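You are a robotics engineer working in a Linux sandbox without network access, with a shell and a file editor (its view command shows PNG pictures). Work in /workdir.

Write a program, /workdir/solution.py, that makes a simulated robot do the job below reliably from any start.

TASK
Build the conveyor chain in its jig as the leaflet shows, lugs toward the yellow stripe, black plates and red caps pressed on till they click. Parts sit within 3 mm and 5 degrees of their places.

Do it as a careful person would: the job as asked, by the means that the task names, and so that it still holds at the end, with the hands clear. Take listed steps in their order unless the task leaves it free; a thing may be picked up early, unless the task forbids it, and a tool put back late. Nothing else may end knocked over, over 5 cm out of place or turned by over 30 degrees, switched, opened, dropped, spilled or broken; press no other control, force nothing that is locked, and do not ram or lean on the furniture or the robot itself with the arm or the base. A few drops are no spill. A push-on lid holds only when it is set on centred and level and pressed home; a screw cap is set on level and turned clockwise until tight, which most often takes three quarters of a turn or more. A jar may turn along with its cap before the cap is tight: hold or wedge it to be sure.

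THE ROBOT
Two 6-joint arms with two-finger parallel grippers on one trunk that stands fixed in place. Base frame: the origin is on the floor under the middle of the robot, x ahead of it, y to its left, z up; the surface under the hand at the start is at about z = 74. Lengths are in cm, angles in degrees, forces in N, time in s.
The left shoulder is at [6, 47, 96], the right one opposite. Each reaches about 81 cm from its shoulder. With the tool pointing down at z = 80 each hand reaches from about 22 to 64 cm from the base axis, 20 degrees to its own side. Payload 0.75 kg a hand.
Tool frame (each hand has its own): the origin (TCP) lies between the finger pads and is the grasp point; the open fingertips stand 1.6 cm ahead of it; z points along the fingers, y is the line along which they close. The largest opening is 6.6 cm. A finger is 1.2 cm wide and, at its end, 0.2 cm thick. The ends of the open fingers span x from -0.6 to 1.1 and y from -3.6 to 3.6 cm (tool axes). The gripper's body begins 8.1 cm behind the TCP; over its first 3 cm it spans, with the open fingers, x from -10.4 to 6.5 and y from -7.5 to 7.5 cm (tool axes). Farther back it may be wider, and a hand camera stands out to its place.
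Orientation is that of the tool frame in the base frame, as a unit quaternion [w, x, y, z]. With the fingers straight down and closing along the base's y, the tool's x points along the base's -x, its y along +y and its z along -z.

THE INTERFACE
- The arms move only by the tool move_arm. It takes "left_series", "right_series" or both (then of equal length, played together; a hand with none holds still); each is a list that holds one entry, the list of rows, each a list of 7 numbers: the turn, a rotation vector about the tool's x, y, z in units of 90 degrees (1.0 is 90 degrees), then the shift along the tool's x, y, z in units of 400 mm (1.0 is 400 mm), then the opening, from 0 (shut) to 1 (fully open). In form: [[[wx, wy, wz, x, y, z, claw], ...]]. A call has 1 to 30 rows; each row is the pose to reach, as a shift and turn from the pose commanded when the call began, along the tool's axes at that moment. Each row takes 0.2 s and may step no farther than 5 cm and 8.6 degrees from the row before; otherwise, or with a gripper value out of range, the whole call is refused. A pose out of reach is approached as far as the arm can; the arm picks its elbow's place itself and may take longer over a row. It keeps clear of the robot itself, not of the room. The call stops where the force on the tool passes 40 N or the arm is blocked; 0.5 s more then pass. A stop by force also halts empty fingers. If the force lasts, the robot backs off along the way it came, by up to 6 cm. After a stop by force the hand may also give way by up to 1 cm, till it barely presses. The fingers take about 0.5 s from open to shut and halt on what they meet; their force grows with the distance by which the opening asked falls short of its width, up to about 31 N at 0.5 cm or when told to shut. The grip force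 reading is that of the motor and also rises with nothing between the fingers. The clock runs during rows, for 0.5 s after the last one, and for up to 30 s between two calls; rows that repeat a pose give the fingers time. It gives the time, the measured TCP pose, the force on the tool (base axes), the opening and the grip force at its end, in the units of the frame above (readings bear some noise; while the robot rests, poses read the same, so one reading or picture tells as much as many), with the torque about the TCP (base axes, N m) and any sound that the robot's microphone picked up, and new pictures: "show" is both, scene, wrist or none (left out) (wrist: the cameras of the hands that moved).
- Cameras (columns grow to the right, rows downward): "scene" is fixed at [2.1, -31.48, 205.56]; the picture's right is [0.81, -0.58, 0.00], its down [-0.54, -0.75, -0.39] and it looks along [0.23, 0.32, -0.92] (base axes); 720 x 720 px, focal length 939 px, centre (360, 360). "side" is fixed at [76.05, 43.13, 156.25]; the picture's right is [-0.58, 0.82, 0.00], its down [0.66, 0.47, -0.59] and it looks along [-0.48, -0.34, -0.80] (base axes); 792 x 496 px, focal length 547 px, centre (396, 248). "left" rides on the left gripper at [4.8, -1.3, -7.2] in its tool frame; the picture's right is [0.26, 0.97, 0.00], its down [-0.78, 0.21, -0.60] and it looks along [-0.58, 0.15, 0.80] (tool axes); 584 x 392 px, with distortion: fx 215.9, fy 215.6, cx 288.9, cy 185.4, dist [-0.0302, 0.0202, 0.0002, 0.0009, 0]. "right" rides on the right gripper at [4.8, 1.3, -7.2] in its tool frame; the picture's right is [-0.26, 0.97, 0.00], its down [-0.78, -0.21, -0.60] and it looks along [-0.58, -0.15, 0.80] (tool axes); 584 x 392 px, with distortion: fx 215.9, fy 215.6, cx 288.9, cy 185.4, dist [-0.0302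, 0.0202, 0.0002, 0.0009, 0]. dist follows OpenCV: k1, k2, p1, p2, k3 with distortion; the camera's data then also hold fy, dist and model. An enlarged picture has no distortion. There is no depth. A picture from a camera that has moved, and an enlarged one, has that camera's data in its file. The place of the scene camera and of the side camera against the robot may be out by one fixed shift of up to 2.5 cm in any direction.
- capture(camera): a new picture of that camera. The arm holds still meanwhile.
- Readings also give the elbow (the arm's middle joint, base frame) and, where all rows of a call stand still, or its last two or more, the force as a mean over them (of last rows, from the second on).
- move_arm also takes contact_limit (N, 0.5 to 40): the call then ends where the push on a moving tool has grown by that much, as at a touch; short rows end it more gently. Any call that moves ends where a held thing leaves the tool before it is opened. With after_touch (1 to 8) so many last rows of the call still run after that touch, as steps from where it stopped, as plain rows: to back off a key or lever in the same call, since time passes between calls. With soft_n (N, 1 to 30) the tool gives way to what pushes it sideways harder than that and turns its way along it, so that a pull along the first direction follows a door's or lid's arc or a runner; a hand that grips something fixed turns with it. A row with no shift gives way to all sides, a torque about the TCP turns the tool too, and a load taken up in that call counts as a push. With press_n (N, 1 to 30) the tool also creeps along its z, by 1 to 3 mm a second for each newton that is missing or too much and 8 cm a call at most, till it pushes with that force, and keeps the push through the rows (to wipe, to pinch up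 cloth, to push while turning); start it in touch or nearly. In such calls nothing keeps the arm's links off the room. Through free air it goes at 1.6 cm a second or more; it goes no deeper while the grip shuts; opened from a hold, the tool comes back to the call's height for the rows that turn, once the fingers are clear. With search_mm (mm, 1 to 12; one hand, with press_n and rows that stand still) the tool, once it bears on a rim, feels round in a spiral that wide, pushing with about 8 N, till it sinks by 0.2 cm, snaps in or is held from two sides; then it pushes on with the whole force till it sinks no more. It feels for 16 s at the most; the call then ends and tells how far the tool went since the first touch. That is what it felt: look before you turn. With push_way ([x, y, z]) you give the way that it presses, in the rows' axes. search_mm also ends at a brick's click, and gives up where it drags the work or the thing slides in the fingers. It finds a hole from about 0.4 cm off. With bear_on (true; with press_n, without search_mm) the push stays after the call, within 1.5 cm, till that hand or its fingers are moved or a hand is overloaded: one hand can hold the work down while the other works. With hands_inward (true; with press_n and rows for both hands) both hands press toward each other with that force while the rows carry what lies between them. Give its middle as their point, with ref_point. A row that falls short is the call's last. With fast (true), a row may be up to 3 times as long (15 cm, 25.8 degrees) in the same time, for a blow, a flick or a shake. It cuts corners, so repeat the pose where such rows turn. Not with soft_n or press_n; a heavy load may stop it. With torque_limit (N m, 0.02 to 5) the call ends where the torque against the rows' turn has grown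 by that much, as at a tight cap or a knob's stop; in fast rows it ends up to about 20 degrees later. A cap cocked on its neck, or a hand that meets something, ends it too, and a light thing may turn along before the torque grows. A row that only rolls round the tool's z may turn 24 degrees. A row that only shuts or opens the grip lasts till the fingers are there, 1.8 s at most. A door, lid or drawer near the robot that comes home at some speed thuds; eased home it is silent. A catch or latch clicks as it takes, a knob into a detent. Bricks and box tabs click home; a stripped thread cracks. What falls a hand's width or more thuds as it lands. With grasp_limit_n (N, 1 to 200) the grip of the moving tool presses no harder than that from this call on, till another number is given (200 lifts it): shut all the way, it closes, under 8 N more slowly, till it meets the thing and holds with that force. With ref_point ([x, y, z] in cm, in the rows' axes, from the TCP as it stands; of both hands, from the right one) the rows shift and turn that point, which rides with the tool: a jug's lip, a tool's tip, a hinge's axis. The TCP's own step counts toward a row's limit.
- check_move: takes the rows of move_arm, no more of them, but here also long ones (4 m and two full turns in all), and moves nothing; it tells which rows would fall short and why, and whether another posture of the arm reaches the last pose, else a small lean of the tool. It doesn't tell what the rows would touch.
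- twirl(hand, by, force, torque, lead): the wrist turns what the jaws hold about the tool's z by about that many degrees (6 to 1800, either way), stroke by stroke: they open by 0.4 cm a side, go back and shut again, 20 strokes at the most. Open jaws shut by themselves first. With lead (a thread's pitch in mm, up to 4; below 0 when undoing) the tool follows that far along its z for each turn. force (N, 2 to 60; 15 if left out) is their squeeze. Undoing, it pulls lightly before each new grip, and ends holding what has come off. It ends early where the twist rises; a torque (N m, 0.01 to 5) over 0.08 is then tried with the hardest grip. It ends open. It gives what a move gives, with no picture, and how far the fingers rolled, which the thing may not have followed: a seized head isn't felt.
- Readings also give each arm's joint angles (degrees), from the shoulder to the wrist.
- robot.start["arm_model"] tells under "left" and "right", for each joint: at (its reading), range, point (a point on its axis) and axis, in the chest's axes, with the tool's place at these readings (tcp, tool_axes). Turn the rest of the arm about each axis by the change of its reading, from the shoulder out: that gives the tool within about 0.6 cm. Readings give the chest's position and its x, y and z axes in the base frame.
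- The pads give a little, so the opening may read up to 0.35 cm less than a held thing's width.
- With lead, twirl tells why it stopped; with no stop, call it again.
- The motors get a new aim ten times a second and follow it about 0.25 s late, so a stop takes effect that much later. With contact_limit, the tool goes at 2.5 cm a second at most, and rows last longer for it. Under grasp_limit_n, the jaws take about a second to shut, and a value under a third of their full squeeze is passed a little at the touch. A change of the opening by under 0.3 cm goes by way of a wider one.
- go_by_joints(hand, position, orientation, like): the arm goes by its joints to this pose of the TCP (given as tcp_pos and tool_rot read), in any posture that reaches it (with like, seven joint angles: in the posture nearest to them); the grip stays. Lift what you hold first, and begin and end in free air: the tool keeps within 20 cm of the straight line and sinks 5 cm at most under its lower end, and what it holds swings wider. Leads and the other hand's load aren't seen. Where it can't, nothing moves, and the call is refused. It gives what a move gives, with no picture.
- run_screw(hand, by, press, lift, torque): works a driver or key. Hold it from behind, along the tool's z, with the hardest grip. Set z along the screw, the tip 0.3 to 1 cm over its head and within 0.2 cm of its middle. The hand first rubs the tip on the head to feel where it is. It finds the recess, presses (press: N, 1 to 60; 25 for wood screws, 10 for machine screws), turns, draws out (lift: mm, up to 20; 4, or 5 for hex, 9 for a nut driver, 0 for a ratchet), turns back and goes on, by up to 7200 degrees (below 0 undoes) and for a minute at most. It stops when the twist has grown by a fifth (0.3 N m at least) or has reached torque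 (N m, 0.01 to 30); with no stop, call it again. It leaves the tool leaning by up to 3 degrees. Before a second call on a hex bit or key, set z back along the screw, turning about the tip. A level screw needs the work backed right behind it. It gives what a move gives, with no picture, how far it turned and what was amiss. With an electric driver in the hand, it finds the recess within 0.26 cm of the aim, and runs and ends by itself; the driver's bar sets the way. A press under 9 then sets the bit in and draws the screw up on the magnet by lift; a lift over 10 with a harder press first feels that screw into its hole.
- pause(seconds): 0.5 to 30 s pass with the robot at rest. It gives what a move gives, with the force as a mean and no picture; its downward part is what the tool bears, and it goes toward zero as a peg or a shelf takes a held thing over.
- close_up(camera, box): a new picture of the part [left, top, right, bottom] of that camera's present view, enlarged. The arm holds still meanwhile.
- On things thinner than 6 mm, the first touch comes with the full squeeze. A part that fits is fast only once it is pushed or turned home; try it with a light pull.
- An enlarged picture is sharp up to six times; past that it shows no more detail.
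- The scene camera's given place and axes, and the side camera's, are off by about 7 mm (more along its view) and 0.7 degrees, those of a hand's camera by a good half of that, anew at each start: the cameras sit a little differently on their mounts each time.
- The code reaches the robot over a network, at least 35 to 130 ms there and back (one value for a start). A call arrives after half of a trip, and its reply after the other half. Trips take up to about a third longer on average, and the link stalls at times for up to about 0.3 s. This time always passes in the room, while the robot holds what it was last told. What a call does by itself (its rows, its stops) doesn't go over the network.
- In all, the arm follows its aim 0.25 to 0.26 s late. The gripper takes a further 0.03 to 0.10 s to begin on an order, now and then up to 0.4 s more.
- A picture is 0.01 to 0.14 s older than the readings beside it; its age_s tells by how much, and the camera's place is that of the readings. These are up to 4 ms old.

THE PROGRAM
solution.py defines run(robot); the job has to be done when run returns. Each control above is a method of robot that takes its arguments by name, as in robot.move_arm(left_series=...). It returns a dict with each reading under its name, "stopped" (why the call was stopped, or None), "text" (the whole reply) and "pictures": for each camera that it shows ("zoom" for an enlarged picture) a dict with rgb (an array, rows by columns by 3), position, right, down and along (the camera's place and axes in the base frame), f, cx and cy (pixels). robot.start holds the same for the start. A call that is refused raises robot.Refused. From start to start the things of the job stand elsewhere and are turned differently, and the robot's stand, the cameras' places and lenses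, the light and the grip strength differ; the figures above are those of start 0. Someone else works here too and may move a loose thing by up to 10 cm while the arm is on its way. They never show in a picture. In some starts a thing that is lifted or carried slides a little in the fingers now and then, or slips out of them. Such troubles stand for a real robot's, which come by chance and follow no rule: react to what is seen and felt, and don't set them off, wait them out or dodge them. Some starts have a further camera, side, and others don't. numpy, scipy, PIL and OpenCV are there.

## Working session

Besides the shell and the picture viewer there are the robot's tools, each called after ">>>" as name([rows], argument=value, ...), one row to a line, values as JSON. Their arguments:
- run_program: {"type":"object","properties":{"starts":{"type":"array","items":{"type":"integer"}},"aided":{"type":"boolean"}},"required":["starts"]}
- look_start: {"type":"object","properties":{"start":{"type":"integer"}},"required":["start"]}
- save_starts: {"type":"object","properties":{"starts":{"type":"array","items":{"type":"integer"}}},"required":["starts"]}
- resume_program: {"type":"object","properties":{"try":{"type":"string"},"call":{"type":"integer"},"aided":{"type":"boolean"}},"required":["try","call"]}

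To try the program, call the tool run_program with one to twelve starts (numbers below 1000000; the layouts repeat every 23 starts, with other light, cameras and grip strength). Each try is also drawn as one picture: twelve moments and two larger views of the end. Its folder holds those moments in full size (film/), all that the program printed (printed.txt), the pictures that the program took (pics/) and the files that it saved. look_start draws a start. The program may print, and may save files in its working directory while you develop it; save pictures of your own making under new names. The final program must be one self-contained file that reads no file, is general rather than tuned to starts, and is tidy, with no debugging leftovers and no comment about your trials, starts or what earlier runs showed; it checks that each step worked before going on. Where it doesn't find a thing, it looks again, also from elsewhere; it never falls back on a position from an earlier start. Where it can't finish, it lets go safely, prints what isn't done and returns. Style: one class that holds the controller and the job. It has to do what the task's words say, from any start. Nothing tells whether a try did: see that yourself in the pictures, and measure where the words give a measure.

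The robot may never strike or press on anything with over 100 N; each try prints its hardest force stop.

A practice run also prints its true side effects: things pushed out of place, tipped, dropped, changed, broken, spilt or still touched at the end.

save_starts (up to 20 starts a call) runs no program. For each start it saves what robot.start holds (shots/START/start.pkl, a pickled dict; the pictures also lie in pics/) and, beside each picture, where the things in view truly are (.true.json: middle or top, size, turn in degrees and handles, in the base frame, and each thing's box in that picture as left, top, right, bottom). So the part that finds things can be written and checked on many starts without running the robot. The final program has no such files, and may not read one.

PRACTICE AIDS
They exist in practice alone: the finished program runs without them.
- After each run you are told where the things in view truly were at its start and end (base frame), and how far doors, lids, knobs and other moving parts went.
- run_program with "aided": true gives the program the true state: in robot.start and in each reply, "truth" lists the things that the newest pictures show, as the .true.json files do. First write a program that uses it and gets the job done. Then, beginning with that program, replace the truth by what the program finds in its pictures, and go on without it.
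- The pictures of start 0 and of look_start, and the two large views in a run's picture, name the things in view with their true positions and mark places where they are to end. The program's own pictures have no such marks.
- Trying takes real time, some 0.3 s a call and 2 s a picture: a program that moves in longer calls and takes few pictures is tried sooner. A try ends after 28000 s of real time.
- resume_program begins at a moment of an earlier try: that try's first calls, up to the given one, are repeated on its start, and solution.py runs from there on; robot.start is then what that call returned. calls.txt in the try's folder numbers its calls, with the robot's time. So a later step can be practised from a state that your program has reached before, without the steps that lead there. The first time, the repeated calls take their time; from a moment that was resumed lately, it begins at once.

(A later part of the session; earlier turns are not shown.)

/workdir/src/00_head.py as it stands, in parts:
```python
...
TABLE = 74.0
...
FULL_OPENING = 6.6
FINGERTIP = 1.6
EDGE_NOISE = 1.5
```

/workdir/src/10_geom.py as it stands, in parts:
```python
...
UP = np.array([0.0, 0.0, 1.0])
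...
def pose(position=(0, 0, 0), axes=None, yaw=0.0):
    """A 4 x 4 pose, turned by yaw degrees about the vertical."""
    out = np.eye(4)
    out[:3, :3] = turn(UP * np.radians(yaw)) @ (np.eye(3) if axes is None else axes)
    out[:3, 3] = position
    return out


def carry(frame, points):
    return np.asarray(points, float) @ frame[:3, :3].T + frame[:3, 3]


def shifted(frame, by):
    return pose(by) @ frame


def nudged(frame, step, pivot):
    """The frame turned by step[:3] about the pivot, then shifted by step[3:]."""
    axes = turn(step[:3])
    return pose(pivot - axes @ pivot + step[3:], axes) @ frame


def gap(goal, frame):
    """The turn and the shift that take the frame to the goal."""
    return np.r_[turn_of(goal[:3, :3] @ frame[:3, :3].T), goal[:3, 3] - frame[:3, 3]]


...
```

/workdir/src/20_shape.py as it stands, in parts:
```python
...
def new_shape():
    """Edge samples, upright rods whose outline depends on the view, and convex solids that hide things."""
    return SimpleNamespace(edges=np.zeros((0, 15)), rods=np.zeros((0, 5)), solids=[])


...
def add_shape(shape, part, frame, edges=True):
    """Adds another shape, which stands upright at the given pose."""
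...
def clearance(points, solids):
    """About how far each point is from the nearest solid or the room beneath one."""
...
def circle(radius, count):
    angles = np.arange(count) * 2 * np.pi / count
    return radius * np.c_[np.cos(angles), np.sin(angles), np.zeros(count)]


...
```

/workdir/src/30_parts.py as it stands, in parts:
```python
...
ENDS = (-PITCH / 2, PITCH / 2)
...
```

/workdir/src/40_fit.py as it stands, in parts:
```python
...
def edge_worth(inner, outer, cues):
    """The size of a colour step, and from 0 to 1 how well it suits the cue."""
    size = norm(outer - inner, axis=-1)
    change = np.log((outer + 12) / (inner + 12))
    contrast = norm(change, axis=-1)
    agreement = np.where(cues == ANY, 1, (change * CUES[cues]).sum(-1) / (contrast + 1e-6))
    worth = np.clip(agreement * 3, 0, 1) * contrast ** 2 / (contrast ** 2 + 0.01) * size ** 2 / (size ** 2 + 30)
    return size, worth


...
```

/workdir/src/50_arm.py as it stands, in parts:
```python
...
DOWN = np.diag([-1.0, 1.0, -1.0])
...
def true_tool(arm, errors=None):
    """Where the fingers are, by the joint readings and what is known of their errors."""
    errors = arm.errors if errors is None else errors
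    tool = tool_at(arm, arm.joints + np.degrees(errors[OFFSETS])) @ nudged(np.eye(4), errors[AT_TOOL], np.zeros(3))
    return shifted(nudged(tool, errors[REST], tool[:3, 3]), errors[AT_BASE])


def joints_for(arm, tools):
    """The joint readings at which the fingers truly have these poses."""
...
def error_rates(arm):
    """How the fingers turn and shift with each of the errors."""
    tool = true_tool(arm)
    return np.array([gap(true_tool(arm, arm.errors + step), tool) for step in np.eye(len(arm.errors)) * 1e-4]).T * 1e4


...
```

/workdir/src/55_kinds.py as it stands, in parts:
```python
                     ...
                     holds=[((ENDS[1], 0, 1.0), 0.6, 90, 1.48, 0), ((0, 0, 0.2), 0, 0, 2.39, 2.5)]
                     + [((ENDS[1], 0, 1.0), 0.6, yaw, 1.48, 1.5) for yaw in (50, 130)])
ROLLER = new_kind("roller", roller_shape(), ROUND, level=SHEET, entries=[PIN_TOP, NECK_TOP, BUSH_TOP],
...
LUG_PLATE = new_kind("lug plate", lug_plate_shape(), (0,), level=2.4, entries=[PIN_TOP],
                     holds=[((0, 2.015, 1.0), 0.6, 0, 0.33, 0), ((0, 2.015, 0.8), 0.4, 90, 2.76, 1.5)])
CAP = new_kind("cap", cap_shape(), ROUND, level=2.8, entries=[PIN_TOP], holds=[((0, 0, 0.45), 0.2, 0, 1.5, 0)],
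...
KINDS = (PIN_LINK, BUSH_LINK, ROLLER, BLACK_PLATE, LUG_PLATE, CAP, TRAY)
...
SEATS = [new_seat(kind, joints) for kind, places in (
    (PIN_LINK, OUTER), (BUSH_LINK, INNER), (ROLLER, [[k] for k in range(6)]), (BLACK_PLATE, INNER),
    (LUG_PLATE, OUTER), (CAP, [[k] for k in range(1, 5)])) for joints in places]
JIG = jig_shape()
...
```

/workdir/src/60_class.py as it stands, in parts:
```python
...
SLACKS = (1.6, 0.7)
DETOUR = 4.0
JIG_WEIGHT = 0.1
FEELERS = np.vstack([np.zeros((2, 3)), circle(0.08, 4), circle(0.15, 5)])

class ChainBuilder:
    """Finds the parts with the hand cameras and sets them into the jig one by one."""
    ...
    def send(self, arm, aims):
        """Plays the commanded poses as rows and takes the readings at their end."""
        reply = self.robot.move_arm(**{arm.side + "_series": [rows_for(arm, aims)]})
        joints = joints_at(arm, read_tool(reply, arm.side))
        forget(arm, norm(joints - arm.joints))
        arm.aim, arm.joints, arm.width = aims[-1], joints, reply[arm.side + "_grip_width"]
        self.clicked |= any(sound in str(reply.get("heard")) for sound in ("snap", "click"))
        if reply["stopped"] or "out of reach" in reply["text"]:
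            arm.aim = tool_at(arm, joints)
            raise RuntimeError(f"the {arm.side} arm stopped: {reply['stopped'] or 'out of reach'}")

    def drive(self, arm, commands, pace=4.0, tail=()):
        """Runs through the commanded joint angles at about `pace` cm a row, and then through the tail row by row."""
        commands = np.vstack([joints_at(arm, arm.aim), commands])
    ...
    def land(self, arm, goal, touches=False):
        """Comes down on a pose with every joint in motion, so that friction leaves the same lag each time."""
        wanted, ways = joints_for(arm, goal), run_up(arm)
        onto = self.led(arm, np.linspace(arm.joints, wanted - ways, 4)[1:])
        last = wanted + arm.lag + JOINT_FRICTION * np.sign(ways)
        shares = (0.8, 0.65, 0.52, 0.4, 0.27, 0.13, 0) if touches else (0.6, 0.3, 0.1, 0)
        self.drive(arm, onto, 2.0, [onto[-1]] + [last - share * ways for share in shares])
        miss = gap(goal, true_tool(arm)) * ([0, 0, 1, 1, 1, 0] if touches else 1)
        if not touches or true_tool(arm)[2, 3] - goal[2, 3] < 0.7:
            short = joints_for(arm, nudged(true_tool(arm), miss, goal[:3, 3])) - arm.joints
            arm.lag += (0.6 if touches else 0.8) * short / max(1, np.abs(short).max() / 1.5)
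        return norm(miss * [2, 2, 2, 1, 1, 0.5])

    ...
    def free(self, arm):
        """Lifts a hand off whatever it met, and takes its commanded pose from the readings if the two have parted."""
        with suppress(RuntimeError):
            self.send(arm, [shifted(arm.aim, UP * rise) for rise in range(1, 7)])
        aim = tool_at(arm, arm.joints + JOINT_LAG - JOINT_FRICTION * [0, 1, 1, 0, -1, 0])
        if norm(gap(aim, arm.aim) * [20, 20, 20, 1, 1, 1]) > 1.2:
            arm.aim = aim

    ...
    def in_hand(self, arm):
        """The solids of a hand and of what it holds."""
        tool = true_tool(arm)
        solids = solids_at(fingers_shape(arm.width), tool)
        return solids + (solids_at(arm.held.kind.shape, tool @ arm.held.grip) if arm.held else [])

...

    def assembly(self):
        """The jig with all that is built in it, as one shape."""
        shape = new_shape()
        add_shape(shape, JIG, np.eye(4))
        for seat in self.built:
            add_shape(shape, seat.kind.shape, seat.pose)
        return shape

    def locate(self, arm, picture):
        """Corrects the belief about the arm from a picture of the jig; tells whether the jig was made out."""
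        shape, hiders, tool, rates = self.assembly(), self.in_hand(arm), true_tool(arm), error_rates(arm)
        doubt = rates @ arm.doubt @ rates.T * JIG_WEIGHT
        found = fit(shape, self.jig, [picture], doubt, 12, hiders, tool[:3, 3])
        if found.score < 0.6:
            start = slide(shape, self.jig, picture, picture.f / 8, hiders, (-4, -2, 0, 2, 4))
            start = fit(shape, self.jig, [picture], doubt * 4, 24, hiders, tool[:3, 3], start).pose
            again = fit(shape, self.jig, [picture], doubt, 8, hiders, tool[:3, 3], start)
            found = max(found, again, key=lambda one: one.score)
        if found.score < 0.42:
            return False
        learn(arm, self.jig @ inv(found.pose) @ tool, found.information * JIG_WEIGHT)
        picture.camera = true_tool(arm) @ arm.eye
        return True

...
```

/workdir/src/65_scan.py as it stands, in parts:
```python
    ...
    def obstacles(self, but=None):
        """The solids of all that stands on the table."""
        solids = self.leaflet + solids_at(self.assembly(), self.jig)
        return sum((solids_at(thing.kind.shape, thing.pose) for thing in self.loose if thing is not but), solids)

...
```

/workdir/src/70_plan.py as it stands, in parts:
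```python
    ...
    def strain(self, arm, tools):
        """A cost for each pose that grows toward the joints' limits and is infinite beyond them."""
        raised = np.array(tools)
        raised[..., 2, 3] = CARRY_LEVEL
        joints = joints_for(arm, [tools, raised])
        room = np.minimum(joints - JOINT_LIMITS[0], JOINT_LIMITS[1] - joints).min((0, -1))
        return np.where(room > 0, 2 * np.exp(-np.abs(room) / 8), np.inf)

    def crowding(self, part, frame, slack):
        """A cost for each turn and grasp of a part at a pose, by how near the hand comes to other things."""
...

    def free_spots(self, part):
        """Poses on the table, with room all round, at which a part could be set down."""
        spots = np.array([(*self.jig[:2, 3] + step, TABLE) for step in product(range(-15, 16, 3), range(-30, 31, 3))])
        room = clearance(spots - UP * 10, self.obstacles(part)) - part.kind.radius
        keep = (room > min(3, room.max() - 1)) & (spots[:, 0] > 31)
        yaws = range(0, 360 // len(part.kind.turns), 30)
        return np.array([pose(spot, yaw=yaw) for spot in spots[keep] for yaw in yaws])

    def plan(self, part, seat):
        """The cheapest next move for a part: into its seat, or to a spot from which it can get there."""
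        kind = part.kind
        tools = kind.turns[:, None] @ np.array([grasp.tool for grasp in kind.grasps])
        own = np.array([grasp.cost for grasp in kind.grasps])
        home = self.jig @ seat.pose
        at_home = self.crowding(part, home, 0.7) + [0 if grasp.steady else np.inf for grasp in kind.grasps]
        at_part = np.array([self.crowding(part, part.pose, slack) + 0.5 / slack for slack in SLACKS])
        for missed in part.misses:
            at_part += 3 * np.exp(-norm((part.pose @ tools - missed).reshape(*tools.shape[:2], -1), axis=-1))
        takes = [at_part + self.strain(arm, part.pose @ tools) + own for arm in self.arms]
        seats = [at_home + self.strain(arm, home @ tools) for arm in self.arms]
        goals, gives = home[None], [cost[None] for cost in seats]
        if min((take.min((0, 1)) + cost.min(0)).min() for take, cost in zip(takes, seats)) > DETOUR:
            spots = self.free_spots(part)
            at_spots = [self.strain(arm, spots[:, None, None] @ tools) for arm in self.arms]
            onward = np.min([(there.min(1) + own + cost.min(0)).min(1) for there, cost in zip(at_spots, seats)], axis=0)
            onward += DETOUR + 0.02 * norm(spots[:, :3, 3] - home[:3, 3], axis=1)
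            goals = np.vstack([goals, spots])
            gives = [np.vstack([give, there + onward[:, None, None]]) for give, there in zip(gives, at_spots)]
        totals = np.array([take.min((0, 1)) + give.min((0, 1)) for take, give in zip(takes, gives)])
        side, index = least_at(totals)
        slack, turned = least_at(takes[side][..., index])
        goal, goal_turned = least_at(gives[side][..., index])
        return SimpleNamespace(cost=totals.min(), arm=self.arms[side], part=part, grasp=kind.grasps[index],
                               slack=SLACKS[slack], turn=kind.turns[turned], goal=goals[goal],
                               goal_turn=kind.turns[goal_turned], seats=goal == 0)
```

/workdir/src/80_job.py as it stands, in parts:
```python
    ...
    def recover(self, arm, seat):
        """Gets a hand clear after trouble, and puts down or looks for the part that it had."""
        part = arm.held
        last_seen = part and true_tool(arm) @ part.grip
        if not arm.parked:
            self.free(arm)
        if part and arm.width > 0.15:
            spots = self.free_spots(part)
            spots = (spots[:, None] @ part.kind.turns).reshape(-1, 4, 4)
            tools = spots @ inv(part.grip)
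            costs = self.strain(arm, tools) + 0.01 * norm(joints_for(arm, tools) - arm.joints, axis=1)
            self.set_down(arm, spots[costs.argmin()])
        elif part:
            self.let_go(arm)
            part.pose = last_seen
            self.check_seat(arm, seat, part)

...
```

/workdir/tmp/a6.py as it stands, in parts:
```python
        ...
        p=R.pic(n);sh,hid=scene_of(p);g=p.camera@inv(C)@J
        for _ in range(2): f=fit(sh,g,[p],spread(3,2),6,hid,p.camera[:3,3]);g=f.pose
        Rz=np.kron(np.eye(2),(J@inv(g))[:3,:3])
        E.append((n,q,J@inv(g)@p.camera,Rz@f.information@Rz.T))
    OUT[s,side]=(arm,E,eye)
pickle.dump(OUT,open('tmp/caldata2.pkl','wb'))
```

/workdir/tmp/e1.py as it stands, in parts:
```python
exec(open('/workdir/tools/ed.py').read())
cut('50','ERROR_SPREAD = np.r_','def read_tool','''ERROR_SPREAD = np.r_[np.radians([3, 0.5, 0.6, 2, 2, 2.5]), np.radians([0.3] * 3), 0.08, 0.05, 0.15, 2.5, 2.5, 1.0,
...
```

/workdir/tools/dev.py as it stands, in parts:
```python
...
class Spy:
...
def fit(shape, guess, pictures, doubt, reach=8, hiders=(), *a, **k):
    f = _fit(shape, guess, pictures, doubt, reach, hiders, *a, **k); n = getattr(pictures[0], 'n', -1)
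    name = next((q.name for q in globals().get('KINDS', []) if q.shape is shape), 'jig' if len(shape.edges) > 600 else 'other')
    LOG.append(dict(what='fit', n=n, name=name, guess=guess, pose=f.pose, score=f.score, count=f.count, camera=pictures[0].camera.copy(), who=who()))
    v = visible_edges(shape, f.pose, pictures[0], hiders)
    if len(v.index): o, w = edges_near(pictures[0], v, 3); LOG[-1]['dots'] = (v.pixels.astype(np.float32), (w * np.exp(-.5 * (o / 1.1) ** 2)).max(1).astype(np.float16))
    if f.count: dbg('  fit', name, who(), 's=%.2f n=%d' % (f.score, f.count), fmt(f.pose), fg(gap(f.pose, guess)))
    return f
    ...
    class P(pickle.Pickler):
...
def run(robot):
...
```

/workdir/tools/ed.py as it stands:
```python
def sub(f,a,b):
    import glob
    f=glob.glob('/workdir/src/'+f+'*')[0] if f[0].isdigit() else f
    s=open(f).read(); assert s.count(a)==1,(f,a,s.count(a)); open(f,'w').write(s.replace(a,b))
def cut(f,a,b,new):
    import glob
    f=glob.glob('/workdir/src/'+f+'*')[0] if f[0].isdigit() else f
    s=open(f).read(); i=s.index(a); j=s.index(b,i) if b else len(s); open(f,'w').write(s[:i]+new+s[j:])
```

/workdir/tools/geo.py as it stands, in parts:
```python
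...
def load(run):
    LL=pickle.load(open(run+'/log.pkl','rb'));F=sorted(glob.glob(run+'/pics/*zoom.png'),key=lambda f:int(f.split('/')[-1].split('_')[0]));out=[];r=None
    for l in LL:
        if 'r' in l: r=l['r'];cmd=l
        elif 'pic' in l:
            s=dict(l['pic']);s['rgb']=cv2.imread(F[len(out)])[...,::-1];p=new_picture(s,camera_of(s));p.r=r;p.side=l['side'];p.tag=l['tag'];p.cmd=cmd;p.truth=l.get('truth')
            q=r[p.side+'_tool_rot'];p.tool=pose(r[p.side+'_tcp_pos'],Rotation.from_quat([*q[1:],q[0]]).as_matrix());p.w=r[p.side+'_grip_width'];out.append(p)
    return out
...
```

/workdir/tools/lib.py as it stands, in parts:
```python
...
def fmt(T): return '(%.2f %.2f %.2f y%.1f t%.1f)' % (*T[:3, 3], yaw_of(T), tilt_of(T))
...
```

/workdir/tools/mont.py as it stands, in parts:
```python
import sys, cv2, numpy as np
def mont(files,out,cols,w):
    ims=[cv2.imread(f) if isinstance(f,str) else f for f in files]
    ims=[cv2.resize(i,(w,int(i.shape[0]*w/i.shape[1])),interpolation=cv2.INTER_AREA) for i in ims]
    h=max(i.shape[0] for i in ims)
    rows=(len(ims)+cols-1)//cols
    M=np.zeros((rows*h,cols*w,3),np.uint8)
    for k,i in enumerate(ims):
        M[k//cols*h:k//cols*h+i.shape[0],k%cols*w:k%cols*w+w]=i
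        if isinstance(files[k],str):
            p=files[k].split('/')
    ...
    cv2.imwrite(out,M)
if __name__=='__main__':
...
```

```bash
cd /workdir && cat > tools/slides.py <<'EOF'
exec(open('/workdir/tools/lib.py').read())
for d in sorted(glob.glob('runs/%s_*'%sys.argv[1])):
    L=pickle.load(open(d+'/log.pkl','rb'));P=[l for l in L if l['what']=='pic'];out=[];c=0
    for a,b in zip(P,P[1:]):
        if a['who'].startswith('look_at_held<pick'): c+=1
        if a['held'] and b['held'] and not b['who'].startswith('look_at_held<pick'):
            s=carry(b['held'][1]@inv(a['held'][1]),UP*1.2)-UP*1.2;r=np.degrees(gap(b['held'][1],a['held'][1])[:3])
            if (norm(s)>.13 or abs(r[1])>3) and 'enter' not in a['who'] and 'press' not in a['who']: out.append('%d/%d %s %s (%.2f %.2f %.0f)'%(c,a['n'],a['held'][0][:2],a['who'].split('<')[1][:4],s[0],s[2],r[1]))
    print(d[-2:],c,'; '.join(out))
EOF
python3 tools/slides.py 018; python3 tools/slides.py 016; ./lg 018:5 190 197; ./lg 018:6 155 160; grep -h "set_opening<pick" runs/018_*/log.txt | awk '{print $NF}' | sort -n | uniq -c | head -5
```

```text
t1 9 1/103 pi pick (-0.12 -0.08 0); 4/184 bu pick (-0.07 -0.15 1); 6/256 bu pick (-0.25 0.04 -0); 6/260 bu inse (-0.02 0.01 4); 7/297 bu pick (-0.14 -0.05 -0); 7/300 bu inse (0.01 -0.03 3); 7/310 bu set_ (0.02 -0.07 -3); 7/318 bu set_ (-0.01 -0.04 -9); 8/347 bu pick (-0.16 -0.00 -0); 8/350 bu inse (-0.03 0.04 4); 9/370 bu inse (-0.01 -0.03 3)
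t2 4 
t3 14 5/212 bu pick (0.03 0.15 1); 7/286 ro pick (0.16 -0.04 -0); 12/509 ro line (-0.15 0.08 -17); 13/569 ro line (0.01 -0.10 -10); 14/623 ro line (0.06 -0.09 -4); 14/626 ro line (-0.03 0.04 5); 14/628 ro line (-0.11 0.10 -18)
t4 16 2/136 pi inse (-0.07 0.16 0); 4/202 bu inse (-0.05 0.28 -1); 7/295 ro pick (-0.03 -0.17 0)
t5 15 7/290 ro pick (0.18 0.01 -0); 8/322 ro pick (0.20 0.02 -0); 10/403 ro pick (0.15 -0.02 -0); 11/462 ro pick (0.15 0.02 -0); 11/466 ro inse (0.01 0.13 5)
t6 29 4/182 bu line (0.02 -0.06 -4); 5/216 bu line (-0.02 -0.12 3); 8/331 ro pick (-0.13 -0.03 1); 8/334 ro inse (-0.01 0.01 4); 8/338 ro line (0.14 -0.19 1); 8/340 ro line (-0.16 0.22 -5); 8/342 ro line (-0.18 0.17 3); 10/424 ro pick (-0.11 -0.09 0); 22/781 ca inse (-0.06 0.17 -0); 23/835 ca pick (-0.04 -0.14 3); 26/936 ca pick (-0.33 0.14 3); 27/960 ca inse (-0.10 0.13 1); 28/1010 ca inse (-0.10 0.13 1); 29/1063 ca inse (0.16 -0.22 9)
t7 17 4/184 bu pick (-0.14 0.09 1); 6/242 bu pick (-0.13 0.01 1); 17/627 bl pick (-0.16 0.05 -1)
t8 4 4/216 bu pick (-0.13 -0.08 1)
t0 21 5/247 bu pick (0.03 -0.13 -0); 5/251 bu inse (0.04 0.21 3); 12/453 bl pick (0.14 -0.05 -1); 14/550 bl inse (0.60 -0.46 5)
[190] l land<settle<pick 7 (29.02 37.88 78.36 y3.6 t8.1) lag [ 0.4 0.1 0.9 0.3 -0.6 0.2] F [1.6, -1.5, 3.0] w 3.09
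[190] miss <-0.1 -0.1 -0.3 | -0.00 0.21 -0.04> elbow 121
[191] l land<settle<pick 7 (29.01 38.08 78.33 y3.3 t8.1) lag [ 0.4 0.1 1. 0.3 -0.7 0.1] F [1.5, -1.3, 2.6] w 3.09
[191] miss <-0.1 -0.1 0.0 | 0.01 0.01 -0.01> elbow 121
[192] l land<pick<advance 9 (29.02 38.06 76.22 y3.1 t8.0) lag [ 0.5 0.3 1. 0.2 -0.8 0.1] F [2.4, -1.0, 2.3] w 3.09
[192] miss <-0.0 0.0 0.2 | -0.01 0.03 -0.09> elbow 122
[193] l set_opening<pick<advance 1 (29.04 38.06 76.19 y3.1 t8.1) lag [ 0.3 0.2 1. 0.6 -0.8 -0.4] F [1.3, -1.3, 4.3] w 1.41
[194] l move<pick<advance 2 (29.12 38.17 79.01 y3.2 t7.4) lag [-0.2 -0.9 -0.1 0.8 -0.1 -0.8] F [-0.1, -1.0, -4.3] w 1.41
[195] fit bush link watch_held<look_at_held<pick s=0.64 n=212 (28.89 40.73 76.72 y-86.5 t0.4) <0.4 0.4 0.2 | 0.03 0.01 0.05>
[196] REPLY stopped in row 9 (left hand): the held thing left the tool; the commanded pose is now the measured one {'stopped in row 9 (left hand)': 'the held thing left t
[196] l swing<travel<insert 23 (33.06 34.39 86.15 y-34.0 t5.1) lag [-17.5 18.9 -30.3 6.5 3.4 99.3] F [4.5, -1.9, -0.7] w 0.0
[196] TROUBLE the left arm stopped: stopped in row 9 (left hand): the held thing left the tool; the commanded pose is now the measured one
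[197] l free<recover<fill 6 (32.54 34.64 91.95 y-34.1 t5.6) lag [-0.1 0.4 -1. -0.1 0.1 0.1] F [-0.3, -1.4, -3.7] w 0.0
[155] l land<settle<pick 7 (43.62 54.38 78.50 y-38.3 t0.2) lag [ 0.4 0.3 0.8 0.3 -0.7 -0.1] F [0.2, -0.1, 2.1] w 3.1
[155] miss <0.2 0.1 0.1 | 0.00 0.00 -0.03> elbow 102
[156] l land<pick<advance 9 (43.58 54.39 76.23 y-38.1 t0.1) lag [ 0.3 0.3 0.7 0.4 -0.7 -0.1] F [0.8, -0.3, 1.7] w 3.1
[156] miss <0.1 -0.0 -0.1 | 0.05 0.00 -0.00> elbow 102
[157] l set_opening<pick<advance 1 (43.61 54.37 76.20 y-38.3 t0.2) lag [ 0.3 0.3 0.7 0.6 -0.6 -0.6] F [1.1, 0.1, 5.5] w 1.41
[158] l move<pick<advance 3 (43.59 54.40 78.96 y-37.9 t0.4) lag [ 0.1 -0.9 -0.4 0.8 0.1 -0.5] F [-0.5, -0.2, -3.1] w 0.0
[159] fit bush link watch_held<look_at_held<pick s=0.03 n=163 (42.19 52.40 76.80 y53.2 t0.2) <-0.1 0.2 1.2 | 0.11 -0.00 0.04>
[159] fit bush link watch_held<look_at_held<pick s=0.37 n=206 (42.11 52.84 74.59 y51.5 t10.6) <4.6 2.5 -0.3 | 0.26 -0.50 -1.74>
[159] fit bush link watch_held<look_at_held<pick s=0.41 n=216 (42.14 52.78 74.45 y51.2 t7.8) <-2.5 -1.3 -0.6 | 0.03 -0.06 -0.14>
[159] fit bush link watch_held<look_at_held<pick s=0.27 n=218 (42.11 53.10 75.36 y52.2 t9.7) <8.2 0.6 0.8 | 0.13 -0.14 -0.96>
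[159] fit bush link watch_held<look_at_held<pick s=0.28 n=217 (42.11 53.08 75.30 y52.3 t9.4) <0.4 1.0 0.3 | -0.00 -0.02 -0.06>
[159] fit bush link watch_held<look_at_held<pick s=0.33 n=189 (41.68 52.76 75.21 y48.2 t16.3) <-3.3 5.2 -3.3 | 0.18 -0.47 -1.18>
[159] fit bush link watch_held<look_at_held<pick s=0.35 n=192 (41.68 52.75 75.21 y48.5 t16.0) <0.6 -0.6 0.3 | -0.00 -0.01 -0.01>
[159] fit bush link watch_held<look_at_held<pick s=0.20 n=231 (41.81 52.94 75.85 y50.9 t8.1) <7.6 6.0 -0.2 | -0.25 0.07 -0.58>
[159] fit bush link watch_held<look_at_held<pick s=0.24 n=232 (41.92 53.00 75.72 y51.4 t9.5) <0.9 -1.4 0.4 | 0.10 0.06 -0.13>
[159] fit bush link watch_held<look_at_held<pick s=0.27 n=174 (40.93 52.92 76.80 y48.8 t28.0) <1.2 5.0 -1.8 | -0.19 -0.00 0.24>
[159] fit bush link watch_held<look_at_held<pick s=0.28 n=172 (40.92 52.93 76.83 y48.8 t28.3) <0.4 0.0 -0.0 | -0.01 0.01 0.03>
[159] fit bush link watch_held<look_at_held<pick s=0.16 n=194 (42.54 52.06 76.60 y47.6 t42.3) <-4.7 -7.5 -4.1 | 0.16 -0.10 -0.22>
[159] fit bush link watch_held<look_at_held<pick s=0.17 n=189 (42.55 52.07 76.63 y47.6 t43.2) <-0.0 -1.1 -0.0 | 0.01 0.01 0.02>
[159] fit bush link watch_held<look_at_held<pick s=0.28 n=172 (40.88 52.94 76.92 y49.1 t29.0) <-7.1 -6.4 -1.3 | -0.05 -0.20 0.22>
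[159] fit bush link watch_held<look_at_held<pick s=0.27 n=174 (40.88 52.94 76.92 y49.1 t28.9) <-0.2 0.1 -0.1 | 0.00 0.00 0.00>
[159] TROUBLE the bush link has slid in the fingers
[160] REPLY stopped in row 1 (left hand): the held thing left the tool; the commanded pose is now the measured one {'stopped in row 1 (left hand)': 'the held thing left t
[160] l free<recover<fill 6 (43.69 54.42 79.17 y-38.0 t0.7) lag [ 0.1 -8.1 -2.9 0.4 10.1 0.1] F [-0.8, 0.2, 1.2] w 0.0
      1 0.0
      4 0.32
      1 0.67
      2 1.36
      1 1.38
```

```bash
cd /workdir && python3 tools/mont.py tmp/a.jpg 5 380 $(for s in 0 1 2 3 4 5 6 7 8 9 10 11 12 13 14 15 16 17 18 19; do ls shots/$s/pics/*scene.png; done)
```

```text
(no output)
```

View /workdir/tmp/a.jpg

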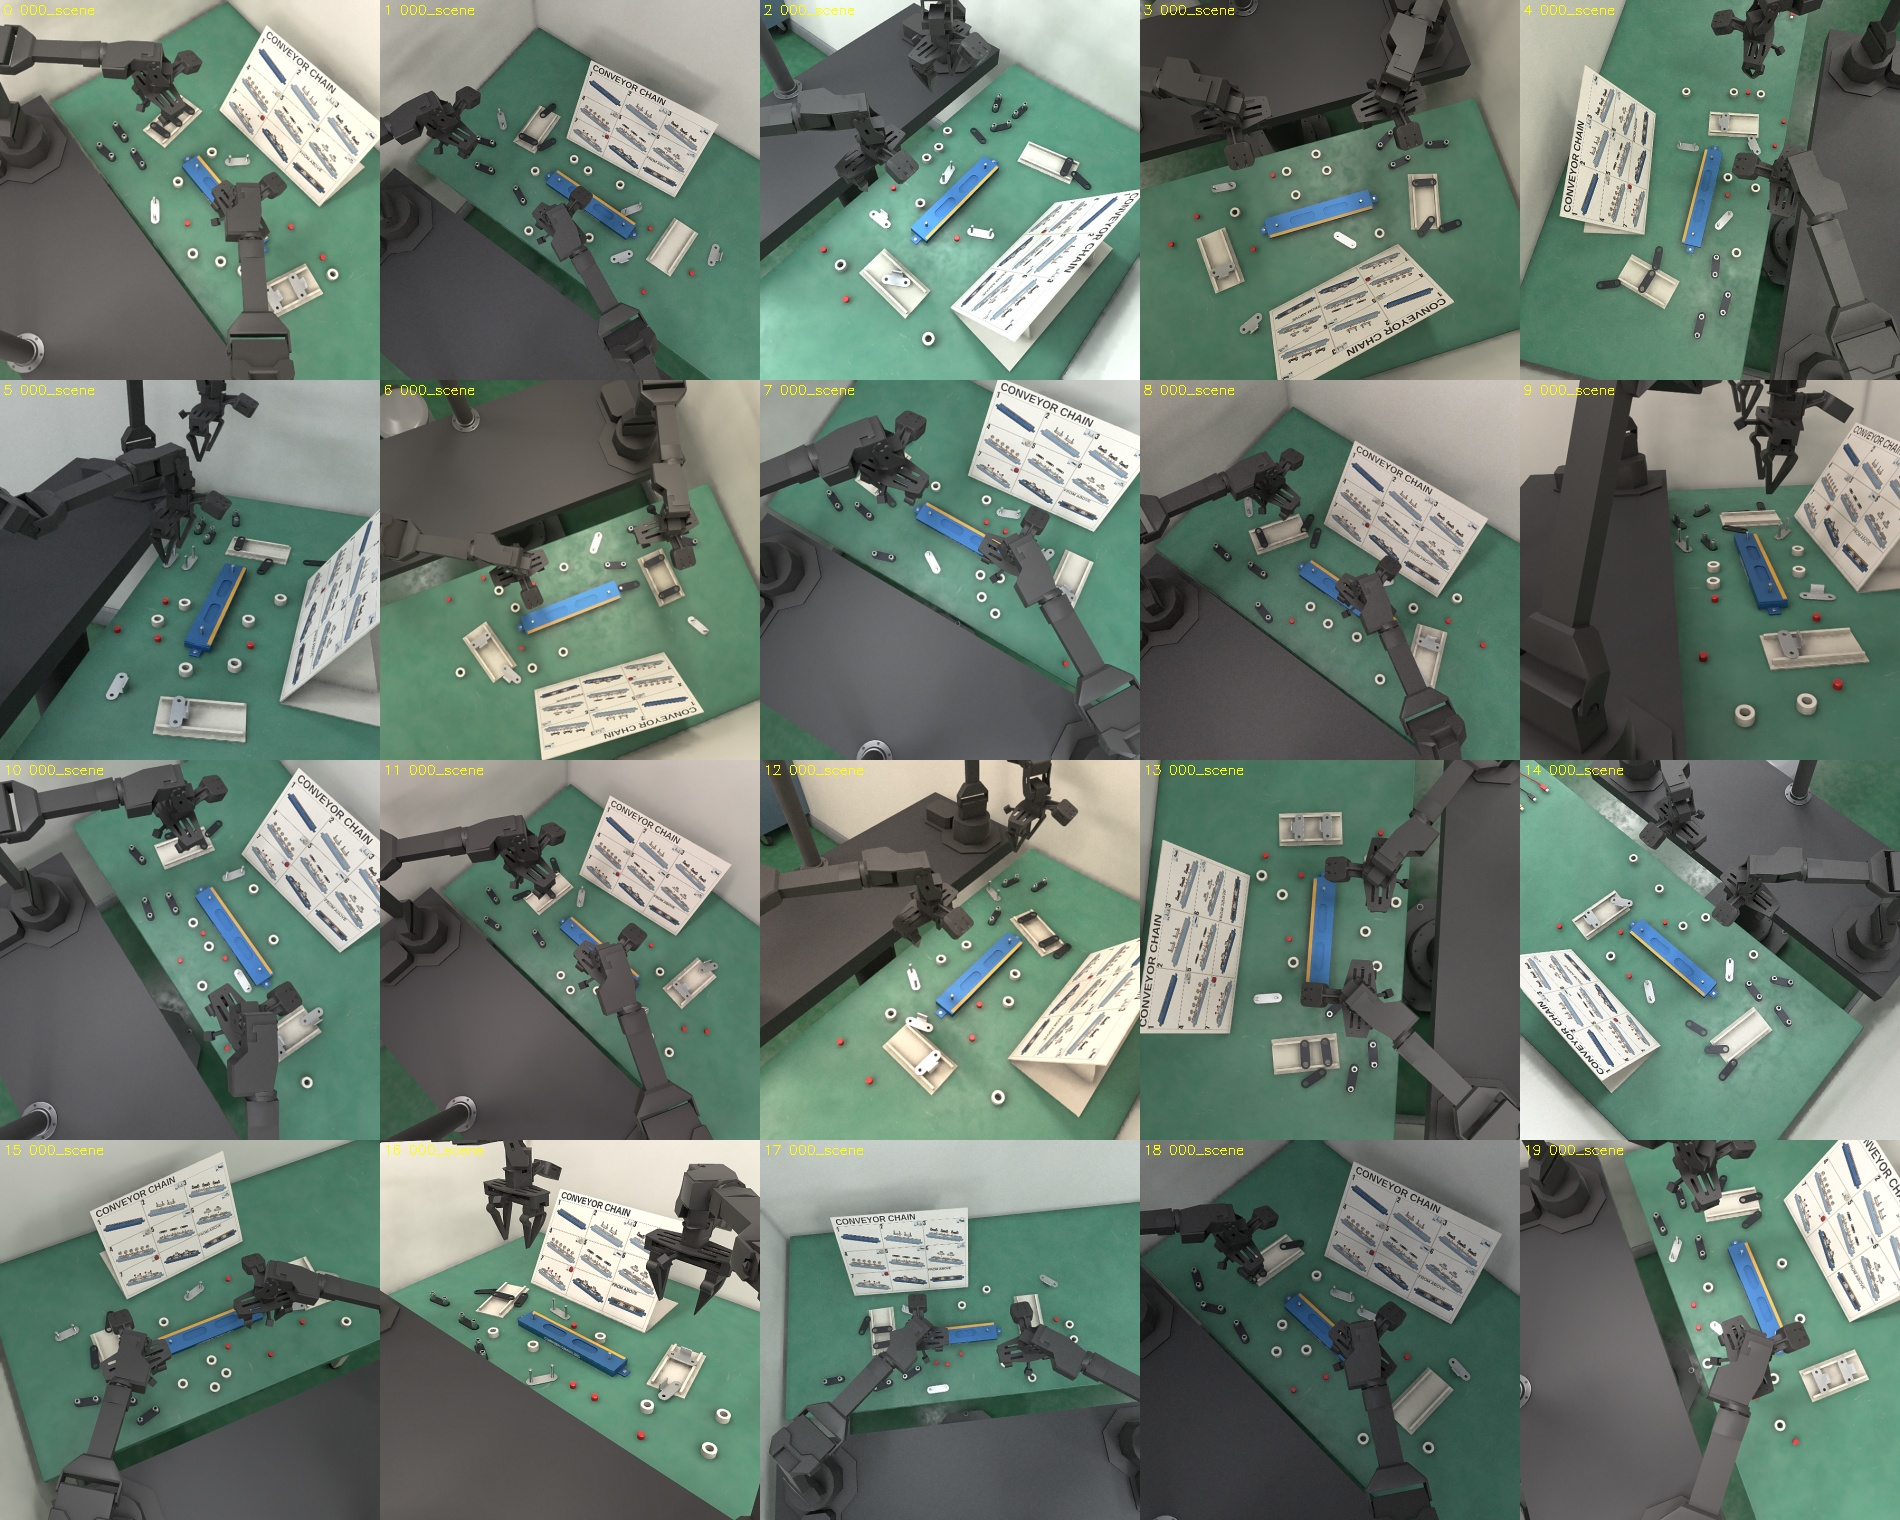

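```bash
cd /workdir && grep -h -E "ENTRY cap|PUSH|heard" runs/018_start6/log.txt | awk '{n=substr($1,2)+0} n>=555 && n<860' | cut -c1-110; cat > tools/entries.py <<'EOF'
import re,glob,sys,collections
D=collections.defaultdict(list)
for r in sys.argv[1:]:
  for f in sorted(glob.glob('/workdir/runs/%s_*/log.txt'%r)):
    for l in open(f):
        if 'TROUBLE' in l and 'go on' in l: break
        m=re.match(r'\[(\d+)\] ENTRY (.*) \[.*\] (\S+) (\d+) h=(\S+)',l)
        if m: D[m[2],float(m[3])].append(round((float(m[5])-float(m[3]))*20))
for k,v in D.items(): print(k,' '.join('%.2f:%d'%(a/20,b) for a,b in sorted(collections.Counter(v).items())))
EOF
python3 tools/entries.py 018
```

```text
[578] REPLY None {'heard': 'snap'}
[579] PUSH 5 h=2.09 click
[606] REPLY None {'heard': 'snap'}
[609] PUSH 5 h=2.06 click
[638] REPLY None {'heard': 'snap'}
[639] PUSH 5 h=2.05 click
[689] PUSH 2 h=2.52 
[736] PUSH 2 h=2.39 
[759] ENTRY cap [1] 3.7 0 h=3.13 <-0.2 0.2 -0.2 | 0.02 0.05 0.33> 
[760] REPLY None {'heard': 'snap'}
[761] PUSH 5 h=2.81 click
[794] ENTRY cap [2] 3.7 0 h=3.62 <0.4 0.2 -0.2 | -0.09 0.24 0.82> 
[796] ENTRY cap [2] 3.7 1 h=3.51 <0.0 0.1 -0.1 | -0.02 0.01 0.71> 
[798] ENTRY cap [2] 3.7 2 h=3.60 <0.6 0.0 0.2 | -0.19 0.30 0.80> 
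[800] ENTRY cap [2] 3.7 3 h=3.63 <0.2 0.1 0.2 | -0.27 0.20 0.83> 
[802] ENTRY cap [2] 3.7 4 h=3.69 <0.8 0.2 0.1 | -0.16 0.05 0.89> 
[804] ENTRY cap [2] 3.7 5 h=3.50 <-0.3 0.4 -0.5 | -0.06 0.05 0.70> 
[806] ENTRY cap [2] 3.7 6 h=3.51 <0.1 0.3 -0.1 | -0.06 0.22 0.71> 
[808] ENTRY cap [2] 3.7 7 h=3.68 <0.9 0.3 0.5 | -0.36 0.20 0.88> 
[810] ENTRY cap [2] 3.7 8 h=3.70 <0.9 -0.1 -0.0 | -0.23 0.01 0.90> 
[812] ENTRY cap [2] 3.7 9 h=3.68 <1.0 0.3 0.1 | -0.18 0.05 0.88> 
[814] ENTRY cap [2] 3.7 10 h=3.22 <-0.7 0.2 -0.4 | 0.05 0.07 0.42> 
[816] PUSH 5 h=2.85 
[818] PUSH 9 h=2.82 
[819] REPLY None {'heard': 'snap'}
[820] PUSH 13 h=2.75 click
[834] REPLY None {'heard': 'pop'}
[849] ENTRY cap [2] 3.7 0 h=3.58 <-1.4 -0.2 -0.1 | -0.07 0.22 0.78> 
[851] ENTRY cap [2] 3.7 1 h=3.12 <-0.9 -0.2 -0.0 | -0.01 -0.04 0.32> 
[852] REPLY None {'heard': 'snap'}
[853] PUSH 5 h=3.02 click
('pin link', 0.0) -0.40:1 -0.35:9 -0.30:5 -0.15:1 -0.05:1
('bush link', 3.7) -0.85:1 -0.75:1 -0.70:1 -0.60:3 -0.55:2 -0.50:2 -0.45:5 -0.40:3 -0.30:3 -0.25:1 -0.20:1 -0.10:4 0.10:3
('bush link', 2.0) -0.55:2 -0.45:4 -0.40:2 -0.35:1 -0.30:2 -0.25:1 -0.20:2 -0.15:5 -0.05:1 0.00:2 0.20:1 0.35:1 0.50:1
('roller', 2.4) -0.65:1 -0.60:1 -0.55:1 -0.50:2 -0.45:16 -0.40:3 -0.35:3 -0.25:1 -0.20:3 -0.15:1
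('roller', 1.9) -0.75:1 -0.70:2 -0.60:1 -0.55:5 -0.50:5 -0.45:4 -0.40:7 -0.35:2 0.00:7 0.05:17 0.10:11 0.15:5 0.20:1 0.30:1 0.40:3 0.60:1
('roller', 3.7) -0.70:1 -0.65:4 -0.60:1 -0.55:1 -0.50:2 -0.45:5 -0.40:4 -0.35:2 -0.20:1 -0.15:7 -0.10:5
('black plate', 3.7) -0.50:3 -0.45:1 -0.40:1 -0.25:1
('black plate', 2.4) -0.40:1 -0.35:2 -0.20:1 -0.15:2 -0.05:1 0.00:1 0.05:1
('lug plate', 3.7) -0.60:1 -0.45:1
('cap', 3.7) -0.80:1 -0.60:1 -0.55:1 -0.50:1 -0.20:3 -0.10:3 -0.05:1 0.00:4 0.20:1 0.25:10
```

```bash
cd /workdir && cat runs/018_start7/printed.txt | tail -15; ./lg 018:7 643 660 | tail -8; cat >> tools/lib.py <<'EOF'
import io
def job_at(run,n):
    S=pickle.load(open('/workdir/runs/'+run.replace(':','_start')+'/states.pkl','rb'));n=max(k for k in S if k<=n)
    K=list(KINDS)+list(SEATS)+[g for k in KINDS for g in k.grasps]
    class U(pickle.Unpickler):
        def persistent_load(s,i): return K[i]
    job=ChainBuilder.__new__(ChainBuilder);job.__dict__.update(U(io.BytesIO(S[n])).load());return job
def dbg(*a): pass
EOF
cat > tmp/b3.py <<'EOF'
exec(open('/workdir/tools/lib.py').read())
j=job_at('018:7',9999)
for a in j.arms: print(np.degrees(a.errors[:6]),a.errors[6:])
for t in j.loose:
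    print(t.kind.name,fmt(t.pose), j.plan(t,SEATS[len(j.built)]).cost if t.kind is LUG_PLATE else '')
EOF
python3 tmp/b3.py
```

```text
Not done: the lug plate at joints [1, 2] and all steps after it.
built 14 calls 645 sim 855 real 1208 cpu 130
[643] l set_opening<check_seat<insert 1 (40.88 -0.92 83.09 y-91.2 t15.8) lag [ 0. -1.8 0.1 -0.2 -0.3 -0.1] F [1.8, -1.6, -3.3] w 6.59
[644] fit black plate sight<check_seat<insert s=0.87 n=122 (41.05 -1.52 77.95 y-90.3 t1.6) <-0.0 -0.6 -0.1 | 0.08 0.14 0.03>
[644] SEATED black plate [4, 5] (0.03 0.09 -0.05 y-0.0 t0.0) click
[645] l swing<park<work 14 (32.18 40.03 98.43 y0.0 t1.1) lag [ 0. -0.6 0.4 0.5 0.3 -0.3] F [4.7, 0.1, -0.6] w 6.59
[ 3.81  0.37 -3.11 -2.63  1.87  1.64] [ 0.01  0.    0.01  0.25 -0.02  0.21 -3.78 -2.13 -0.82 -0.    0.    0.   -0.31 -0.06 -0.09]
[ 0.47 -0.   -0.16 -2.17 -1.73  0.51] [-0.    0.   -0.    0.3   0.03  0.05 -2.1  -0.73  0.03  0.   -0.    0.   -0.    0.   -0.  ]
cap (48.13 -0.64 74.00 y0.0 t0.0) 
cap (47.82 5.78 74.00 y0.0 t0.0) 
lug plate (46.78 -14.52 74.00 y-20.8 t0.0) inf
tray (44.27 -23.83 74.00 y3.7 t0.0) 
cap (31.83 -31.68 74.10 y-0.1 t6.3) 
lug plate (39.94 -24.03 75.14 y-86.4 t0.0) inf
cap (22.77 -33.81 74.00 y-0.0 t0.0) 
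tray (46.89 41.61 74.53 y-8.4 t0.0) 
black plate (49.57 36.49 74.38 y41.4 t6.2) 
cap (47.46 0.65 74.00 y-0.0 t0.0) 
cap (47.16 7.01 74.00 y-0.0 t0.0) 
```

```bash
cd /workdir && cat >> tmp/b3.py <<'EOF'
print(fmt(j.jig))
kind=LUG_PLATE;tools=kind.turns[:,None]@np.array([g.tool for g in kind.grasps])
for a in j.arms:
  for seat in SEATS[14:16]:
    T=j.jig@seat.pose@tools;s=j.strain(a,T)[0];q=joints_for(a,T)[0]
    print(a.side,seat.joints)
    for k in range(4): print('   ',' '.join('%3.0f%s'%(x,'*' if np.isfinite(y) else ' ') for x,y in zip(q[k*13:k*13+13,2],s[k*13:k*13+13])))
EOF
python3 tmp/b3.py | tail -21; python3 - <<'EOF'
import json,glob
for s in range(20):
    f=glob.glob('/workdir/shots/%d/pics/*scene*.true.json'%s)
    if s==0: print(open(f[0]).read()[:600])
EOF
grep -h "fit jig" /workdir/runs/018_start7/log.txt | head -3
```

```text
(41.00 8.67 76.00 y-90.2 t0.0)
left [1, 2]
     91*  88*  85*  81*  77*  72*  65*  58*  50*  41*  28*   3    3 
      3    3   28*  41*  50*  59*  65*  72*  77*  81*  85*  88*  90*
    101*  97*  92*  87*  80*  73*  65*  55*  44*  29*   3    3    3 
      3    3    3   31*  46*  57*  66*  74*  81*  88*  93*  98* 101*
left [3, 4]
     78*  74*  69*  63*  55*  46*  33*   3    3    3    3    3    3 
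      3    3    3    3    3    6   34*  46*  55*  63*  69*  74*  77*
     78*  74*  69*  62*  55*  45*  32*   3    3    3    3    3    3 
      3    3    3    3    3   12   35*  47*  56*  64*  70*  75*  78*
right [1, 2]
      0    0    0    0    0    0    0    0    0    0    0    0   18 
     15    0    0    0    0    0    0    0    0    0    0    0    0 
      0    0    0    0    0    0    0    0    0    0    0    0    0 
      0    0    0    0    0    0    0    0    0    0    0    0    0 
right [3, 4]
      0    0    0    0    0    0    0    0   18   36*  46*  54*  60*
     59*  53*  45*  34*  13    0    0    0    0    0    0    0    0 
     43*  38*  31*  18    0    0    0    0    0    0    0    0    0 
      0    0    0    0    0    0    0    0    0   21   32*  39*  43*
{"time_s": 0.0, "things": [{"name": "pin link", "centre": [53.6, 12.6, 76.1], "size": [7.5, 2.4, 4.1], "yaw": -33.0, "tilt": 0, "foot_top_z": [74.0, 78.1], "box": [426, 292, 474, 315]}, {"name": "lug plate", "centre": [35.9, -24.3, 76.4], "size": [7.5, 3.4, 2.0], "yaw": -100.0, "tilt": 0, "foot_top_z": [75.4, 77.4], "box": [505, 541, 537, 593]}, {"name": "pin link", "centre": [25.2, 14.3, 76.1], "size": [7.5, 2.4, 4.1], "yaw": 56.0, "tilt": 0, "foot_top_z": [74.0, 78.1], "box": [286, 372, 302, 424]}, {"name": "lug plate", "centre": [43.3, -25.7, 76.4], "size": [7.5, 3.4, 2.0], "yaw": -103.0, "
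[9]   fit jig find_jig<calibrate<prepare s=0.78 n=639 (41.34 8.73 75.41 y-90.2 t1.9) <-0.5 1.9 1.2 | 0.34 0.06 -0.59>
[9]   fit jig find_jig<calibrate<prepare s=0.78 n=639 (41.34 8.73 75.41 y-90.2 t2.0) <-0.0 0.0 -0.0 | -0.00 0.00 0.00>
[11]   fit jig locate<look_at_jig<calibrate s=0.79 n=633 (41.17 8.74 76.02 y-90.3 t0.2) <0.1 0.2 -0.1 | 0.17 0.08 0.02>
```

```bash
cd /workdir && cat > tmp/e2.py <<'EOF'
exec(open('/workdir/tools/ed.py').read())
# kinds
sub('55','''+ [((ENDS[1], 0, 1.0), 0.6, yaw, 1.48, 1.5) for yaw in (50, 130)])''','''+ [((ENDS[1], 0, 1.0), 0.6, yaw, 1.48, 3) for yaw in (0, 50, 130)])''')
sub('55','''((0, 2.015, 0.8), 0.4, 90, 2.76, 1.5)''','''((0, 2.015, 0.8), 0.4, 90, 2.76, 3)''')
# class
sub('60','''FEELERS = np.vstack([np.zeros((2, 3)), circle(0.08, 4), circle(0.15, 5)])''','''FEELERS = np.vstack([np.zeros((3, 3)), circle(0.07, 4), np.zeros(3), circle(0.13, 6)])''')
sub('60','''            raise RuntimeError(f"the {arm.side} arm stopped: {reply['stopped'] or 'out of reach'}")
''','''            raise RuntimeError(f"the {arm.side} arm stopped: {reply['stopped'] or 'out of reach'}")
        if arm.held and arm.width < EMPTY:
            raise RuntimeError(f"the {arm.held.kind.name} slipped out of the fingers")
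''')
sub('00','''FINGERTIP = 1.6
''','''EMPTY = 0.15
FINGERTIP = 1.6
''')
sub('60','''        if not touches or true_tool(arm)[2, 3] - goal[2, 3] < 0.7:
            short = joints_for(arm, nudged(true_tool(arm), miss, goal[:3, 3])) - arm.joints
            arm.lag += (0.6 if touches else 0.8) * short / max(1, np.abs(short).max() / 1.5)
        return norm(miss * [2, 2, 2, 1, 1, 0.5])''','''        size = norm(miss * [2, 2, 2, 1, 1, 0.5])
        if not touches:
            short = wanted - arm.joints
            arm.lag += np.clip(size * 3.5, 0.35, 0.85) * short / max(1, np.abs(short).max() / 1.5)
        return size''')
sub('60','''gap(goal, true_tool(arm)) * ([0, 0, 1, 1, 1, 0] if touches else 1)
        size = norm(miss * [2, 2, 2, 1, 1, 0.5])''','''norm(gap(goal, true_tool(arm)) * [2, 2, 2, 1, 1, 0.5])''')
sub('60','''np.clip(size * 3.5''','''np.clip(miss * 3.5''')
sub('60','''        return size''','''        return miss''')
sub('60','''        with suppress(RuntimeError):
            self.send(arm, [shifted(arm.aim, UP * rise) for rise in range(1, 7)])
''','''        for _ in range(2):
            with suppress(RuntimeError):
                self.send(arm, [shifted(arm.aim, UP * rise) for rise in (0.8, 1.6, 2.5)])
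''')
cut('60','    def assembly(self)','        found = fit(shape, self.jig, [picture], doubt, 12','''    def assembly(self, *more):
        """The jig with all that is built in it, as one shape."""
        shape = new_shape()
        add_shape(shape, JIG, np.eye(4))
        for seat in (*self.built, *more):
            add_shape(shape, seat.kind.shape, seat.pose)
        return shape

    def locate(self, arm, picture, *more):
        """Corrects the belief about the arm from a picture of the jig; tells whether the jig was made out."""
        shape, hiders, tool, rates = self.assembly(*more), self.in_hand(arm), true_tool(arm), error_rates(arm)
        doubt = rates @ arm.doubt @ rates.T * JIG_WEIGHT
''')
# planner
cut('70','    def free_spots','    def plan','''    def free_spots(self, part):
        """Poses on the table at which a part could be set down, and costs for how near they are to other things."""
        spots = np.array([(*self.jig[:2, 3] + step, TABLE) for step in product(range(-15, 16, 3), range(-30, 31, 3))])
        room = clearance(spots - UP * 10, self.obstacles(part)) - part.kind.radius
        room = np.minimum(room, (spots[:, 0] - 24) / 2)
        yaws = range(0, 360 // len(part.kind.turns), 30)
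        return (np.array([pose(spot, yaw=yaw) for spot in spots[room > 0.8] for yaw in yaws]),
                np.repeat(6 * np.exp(-room[room > 0.8] / 1.5), len(yaws)))

''')
cut('70','            spots = self.free_spots(part)\n','        totals =','''            spots, near = self.free_spots(part)
            near += DETOUR + 0.02 * norm(spots[:, :3, 3] - home[:3, 3], axis=1)
            there = np.array([self.strain(arm, spots[:, None, None] @ tools) for arm in self.arms])
            onward = (there.min(2) + own + seats.min(1)[:, None]).min((0, 2)) + near
            best = np.argsort((there.min(2) + takes.min((1, 2))[:, None]).min((0, 2)) + onward)[:24]
            there = there[:, best] + [self.crowding(part, spot, SLACKS[0]) for spot in spots[best]]
            onward = (there.min(2) + own + seats.min(1)[:, None]).min((0, 2)) + near[best]
            goals, gives = np.vstack([goals, spots[best]]), np.hstack([gives, there + onward[:, None, None]])
''')
cut('70','        takes = [','            spots, near','''        takes = np.array([at_part + self.strain(arm, part.pose @ tools) + own for arm in self.arms])
        seats = np.array([at_home + self.strain(arm, home @ tools) for arm in self.arms])
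        goals, gives = home[None], seats[:, None]
        if (takes.min((1, 2)) + seats.min(1)).min() > DETOUR:
''')
sub('70','''np.array([take.min((0, 1)) + give.min((0, 1)) for take, give in zip(takes, gives)])''','''takes.min((1, 2)) + gives.min((1, 2))''')
EOF
python3 tmp/e2.py; cat > tmp/b3.py <<'EOF'
exec(open('/workdir/tools/lib.py').read())
j=job_at('018:7',9999)
for t in j.loose:
    if t.kind is LUG_PLATE:
        t0=time.time();p=j.plan(t,SEATS[len(j.built)]);print(p.cost,p.arm.side,fmt(p.goal),fmt(p.goal@p.goal_turn@p.grasp.tool@pose(axes=DOWN)),time.time()-t0)
EOF
python3 tmp/b3.py
```

```text
6.676470157756806 right (29.00 -0.33 74.00 y60.0 t0.0) (27.17 0.52 76.25 y60.0 t8.0) 1.5604236125946045
6.32505579896305 right (29.00 -0.33 74.00 y120.0 t0.0) (27.25 -1.34 76.20 y-60.0 t0.0) 1.2641351222991943
```

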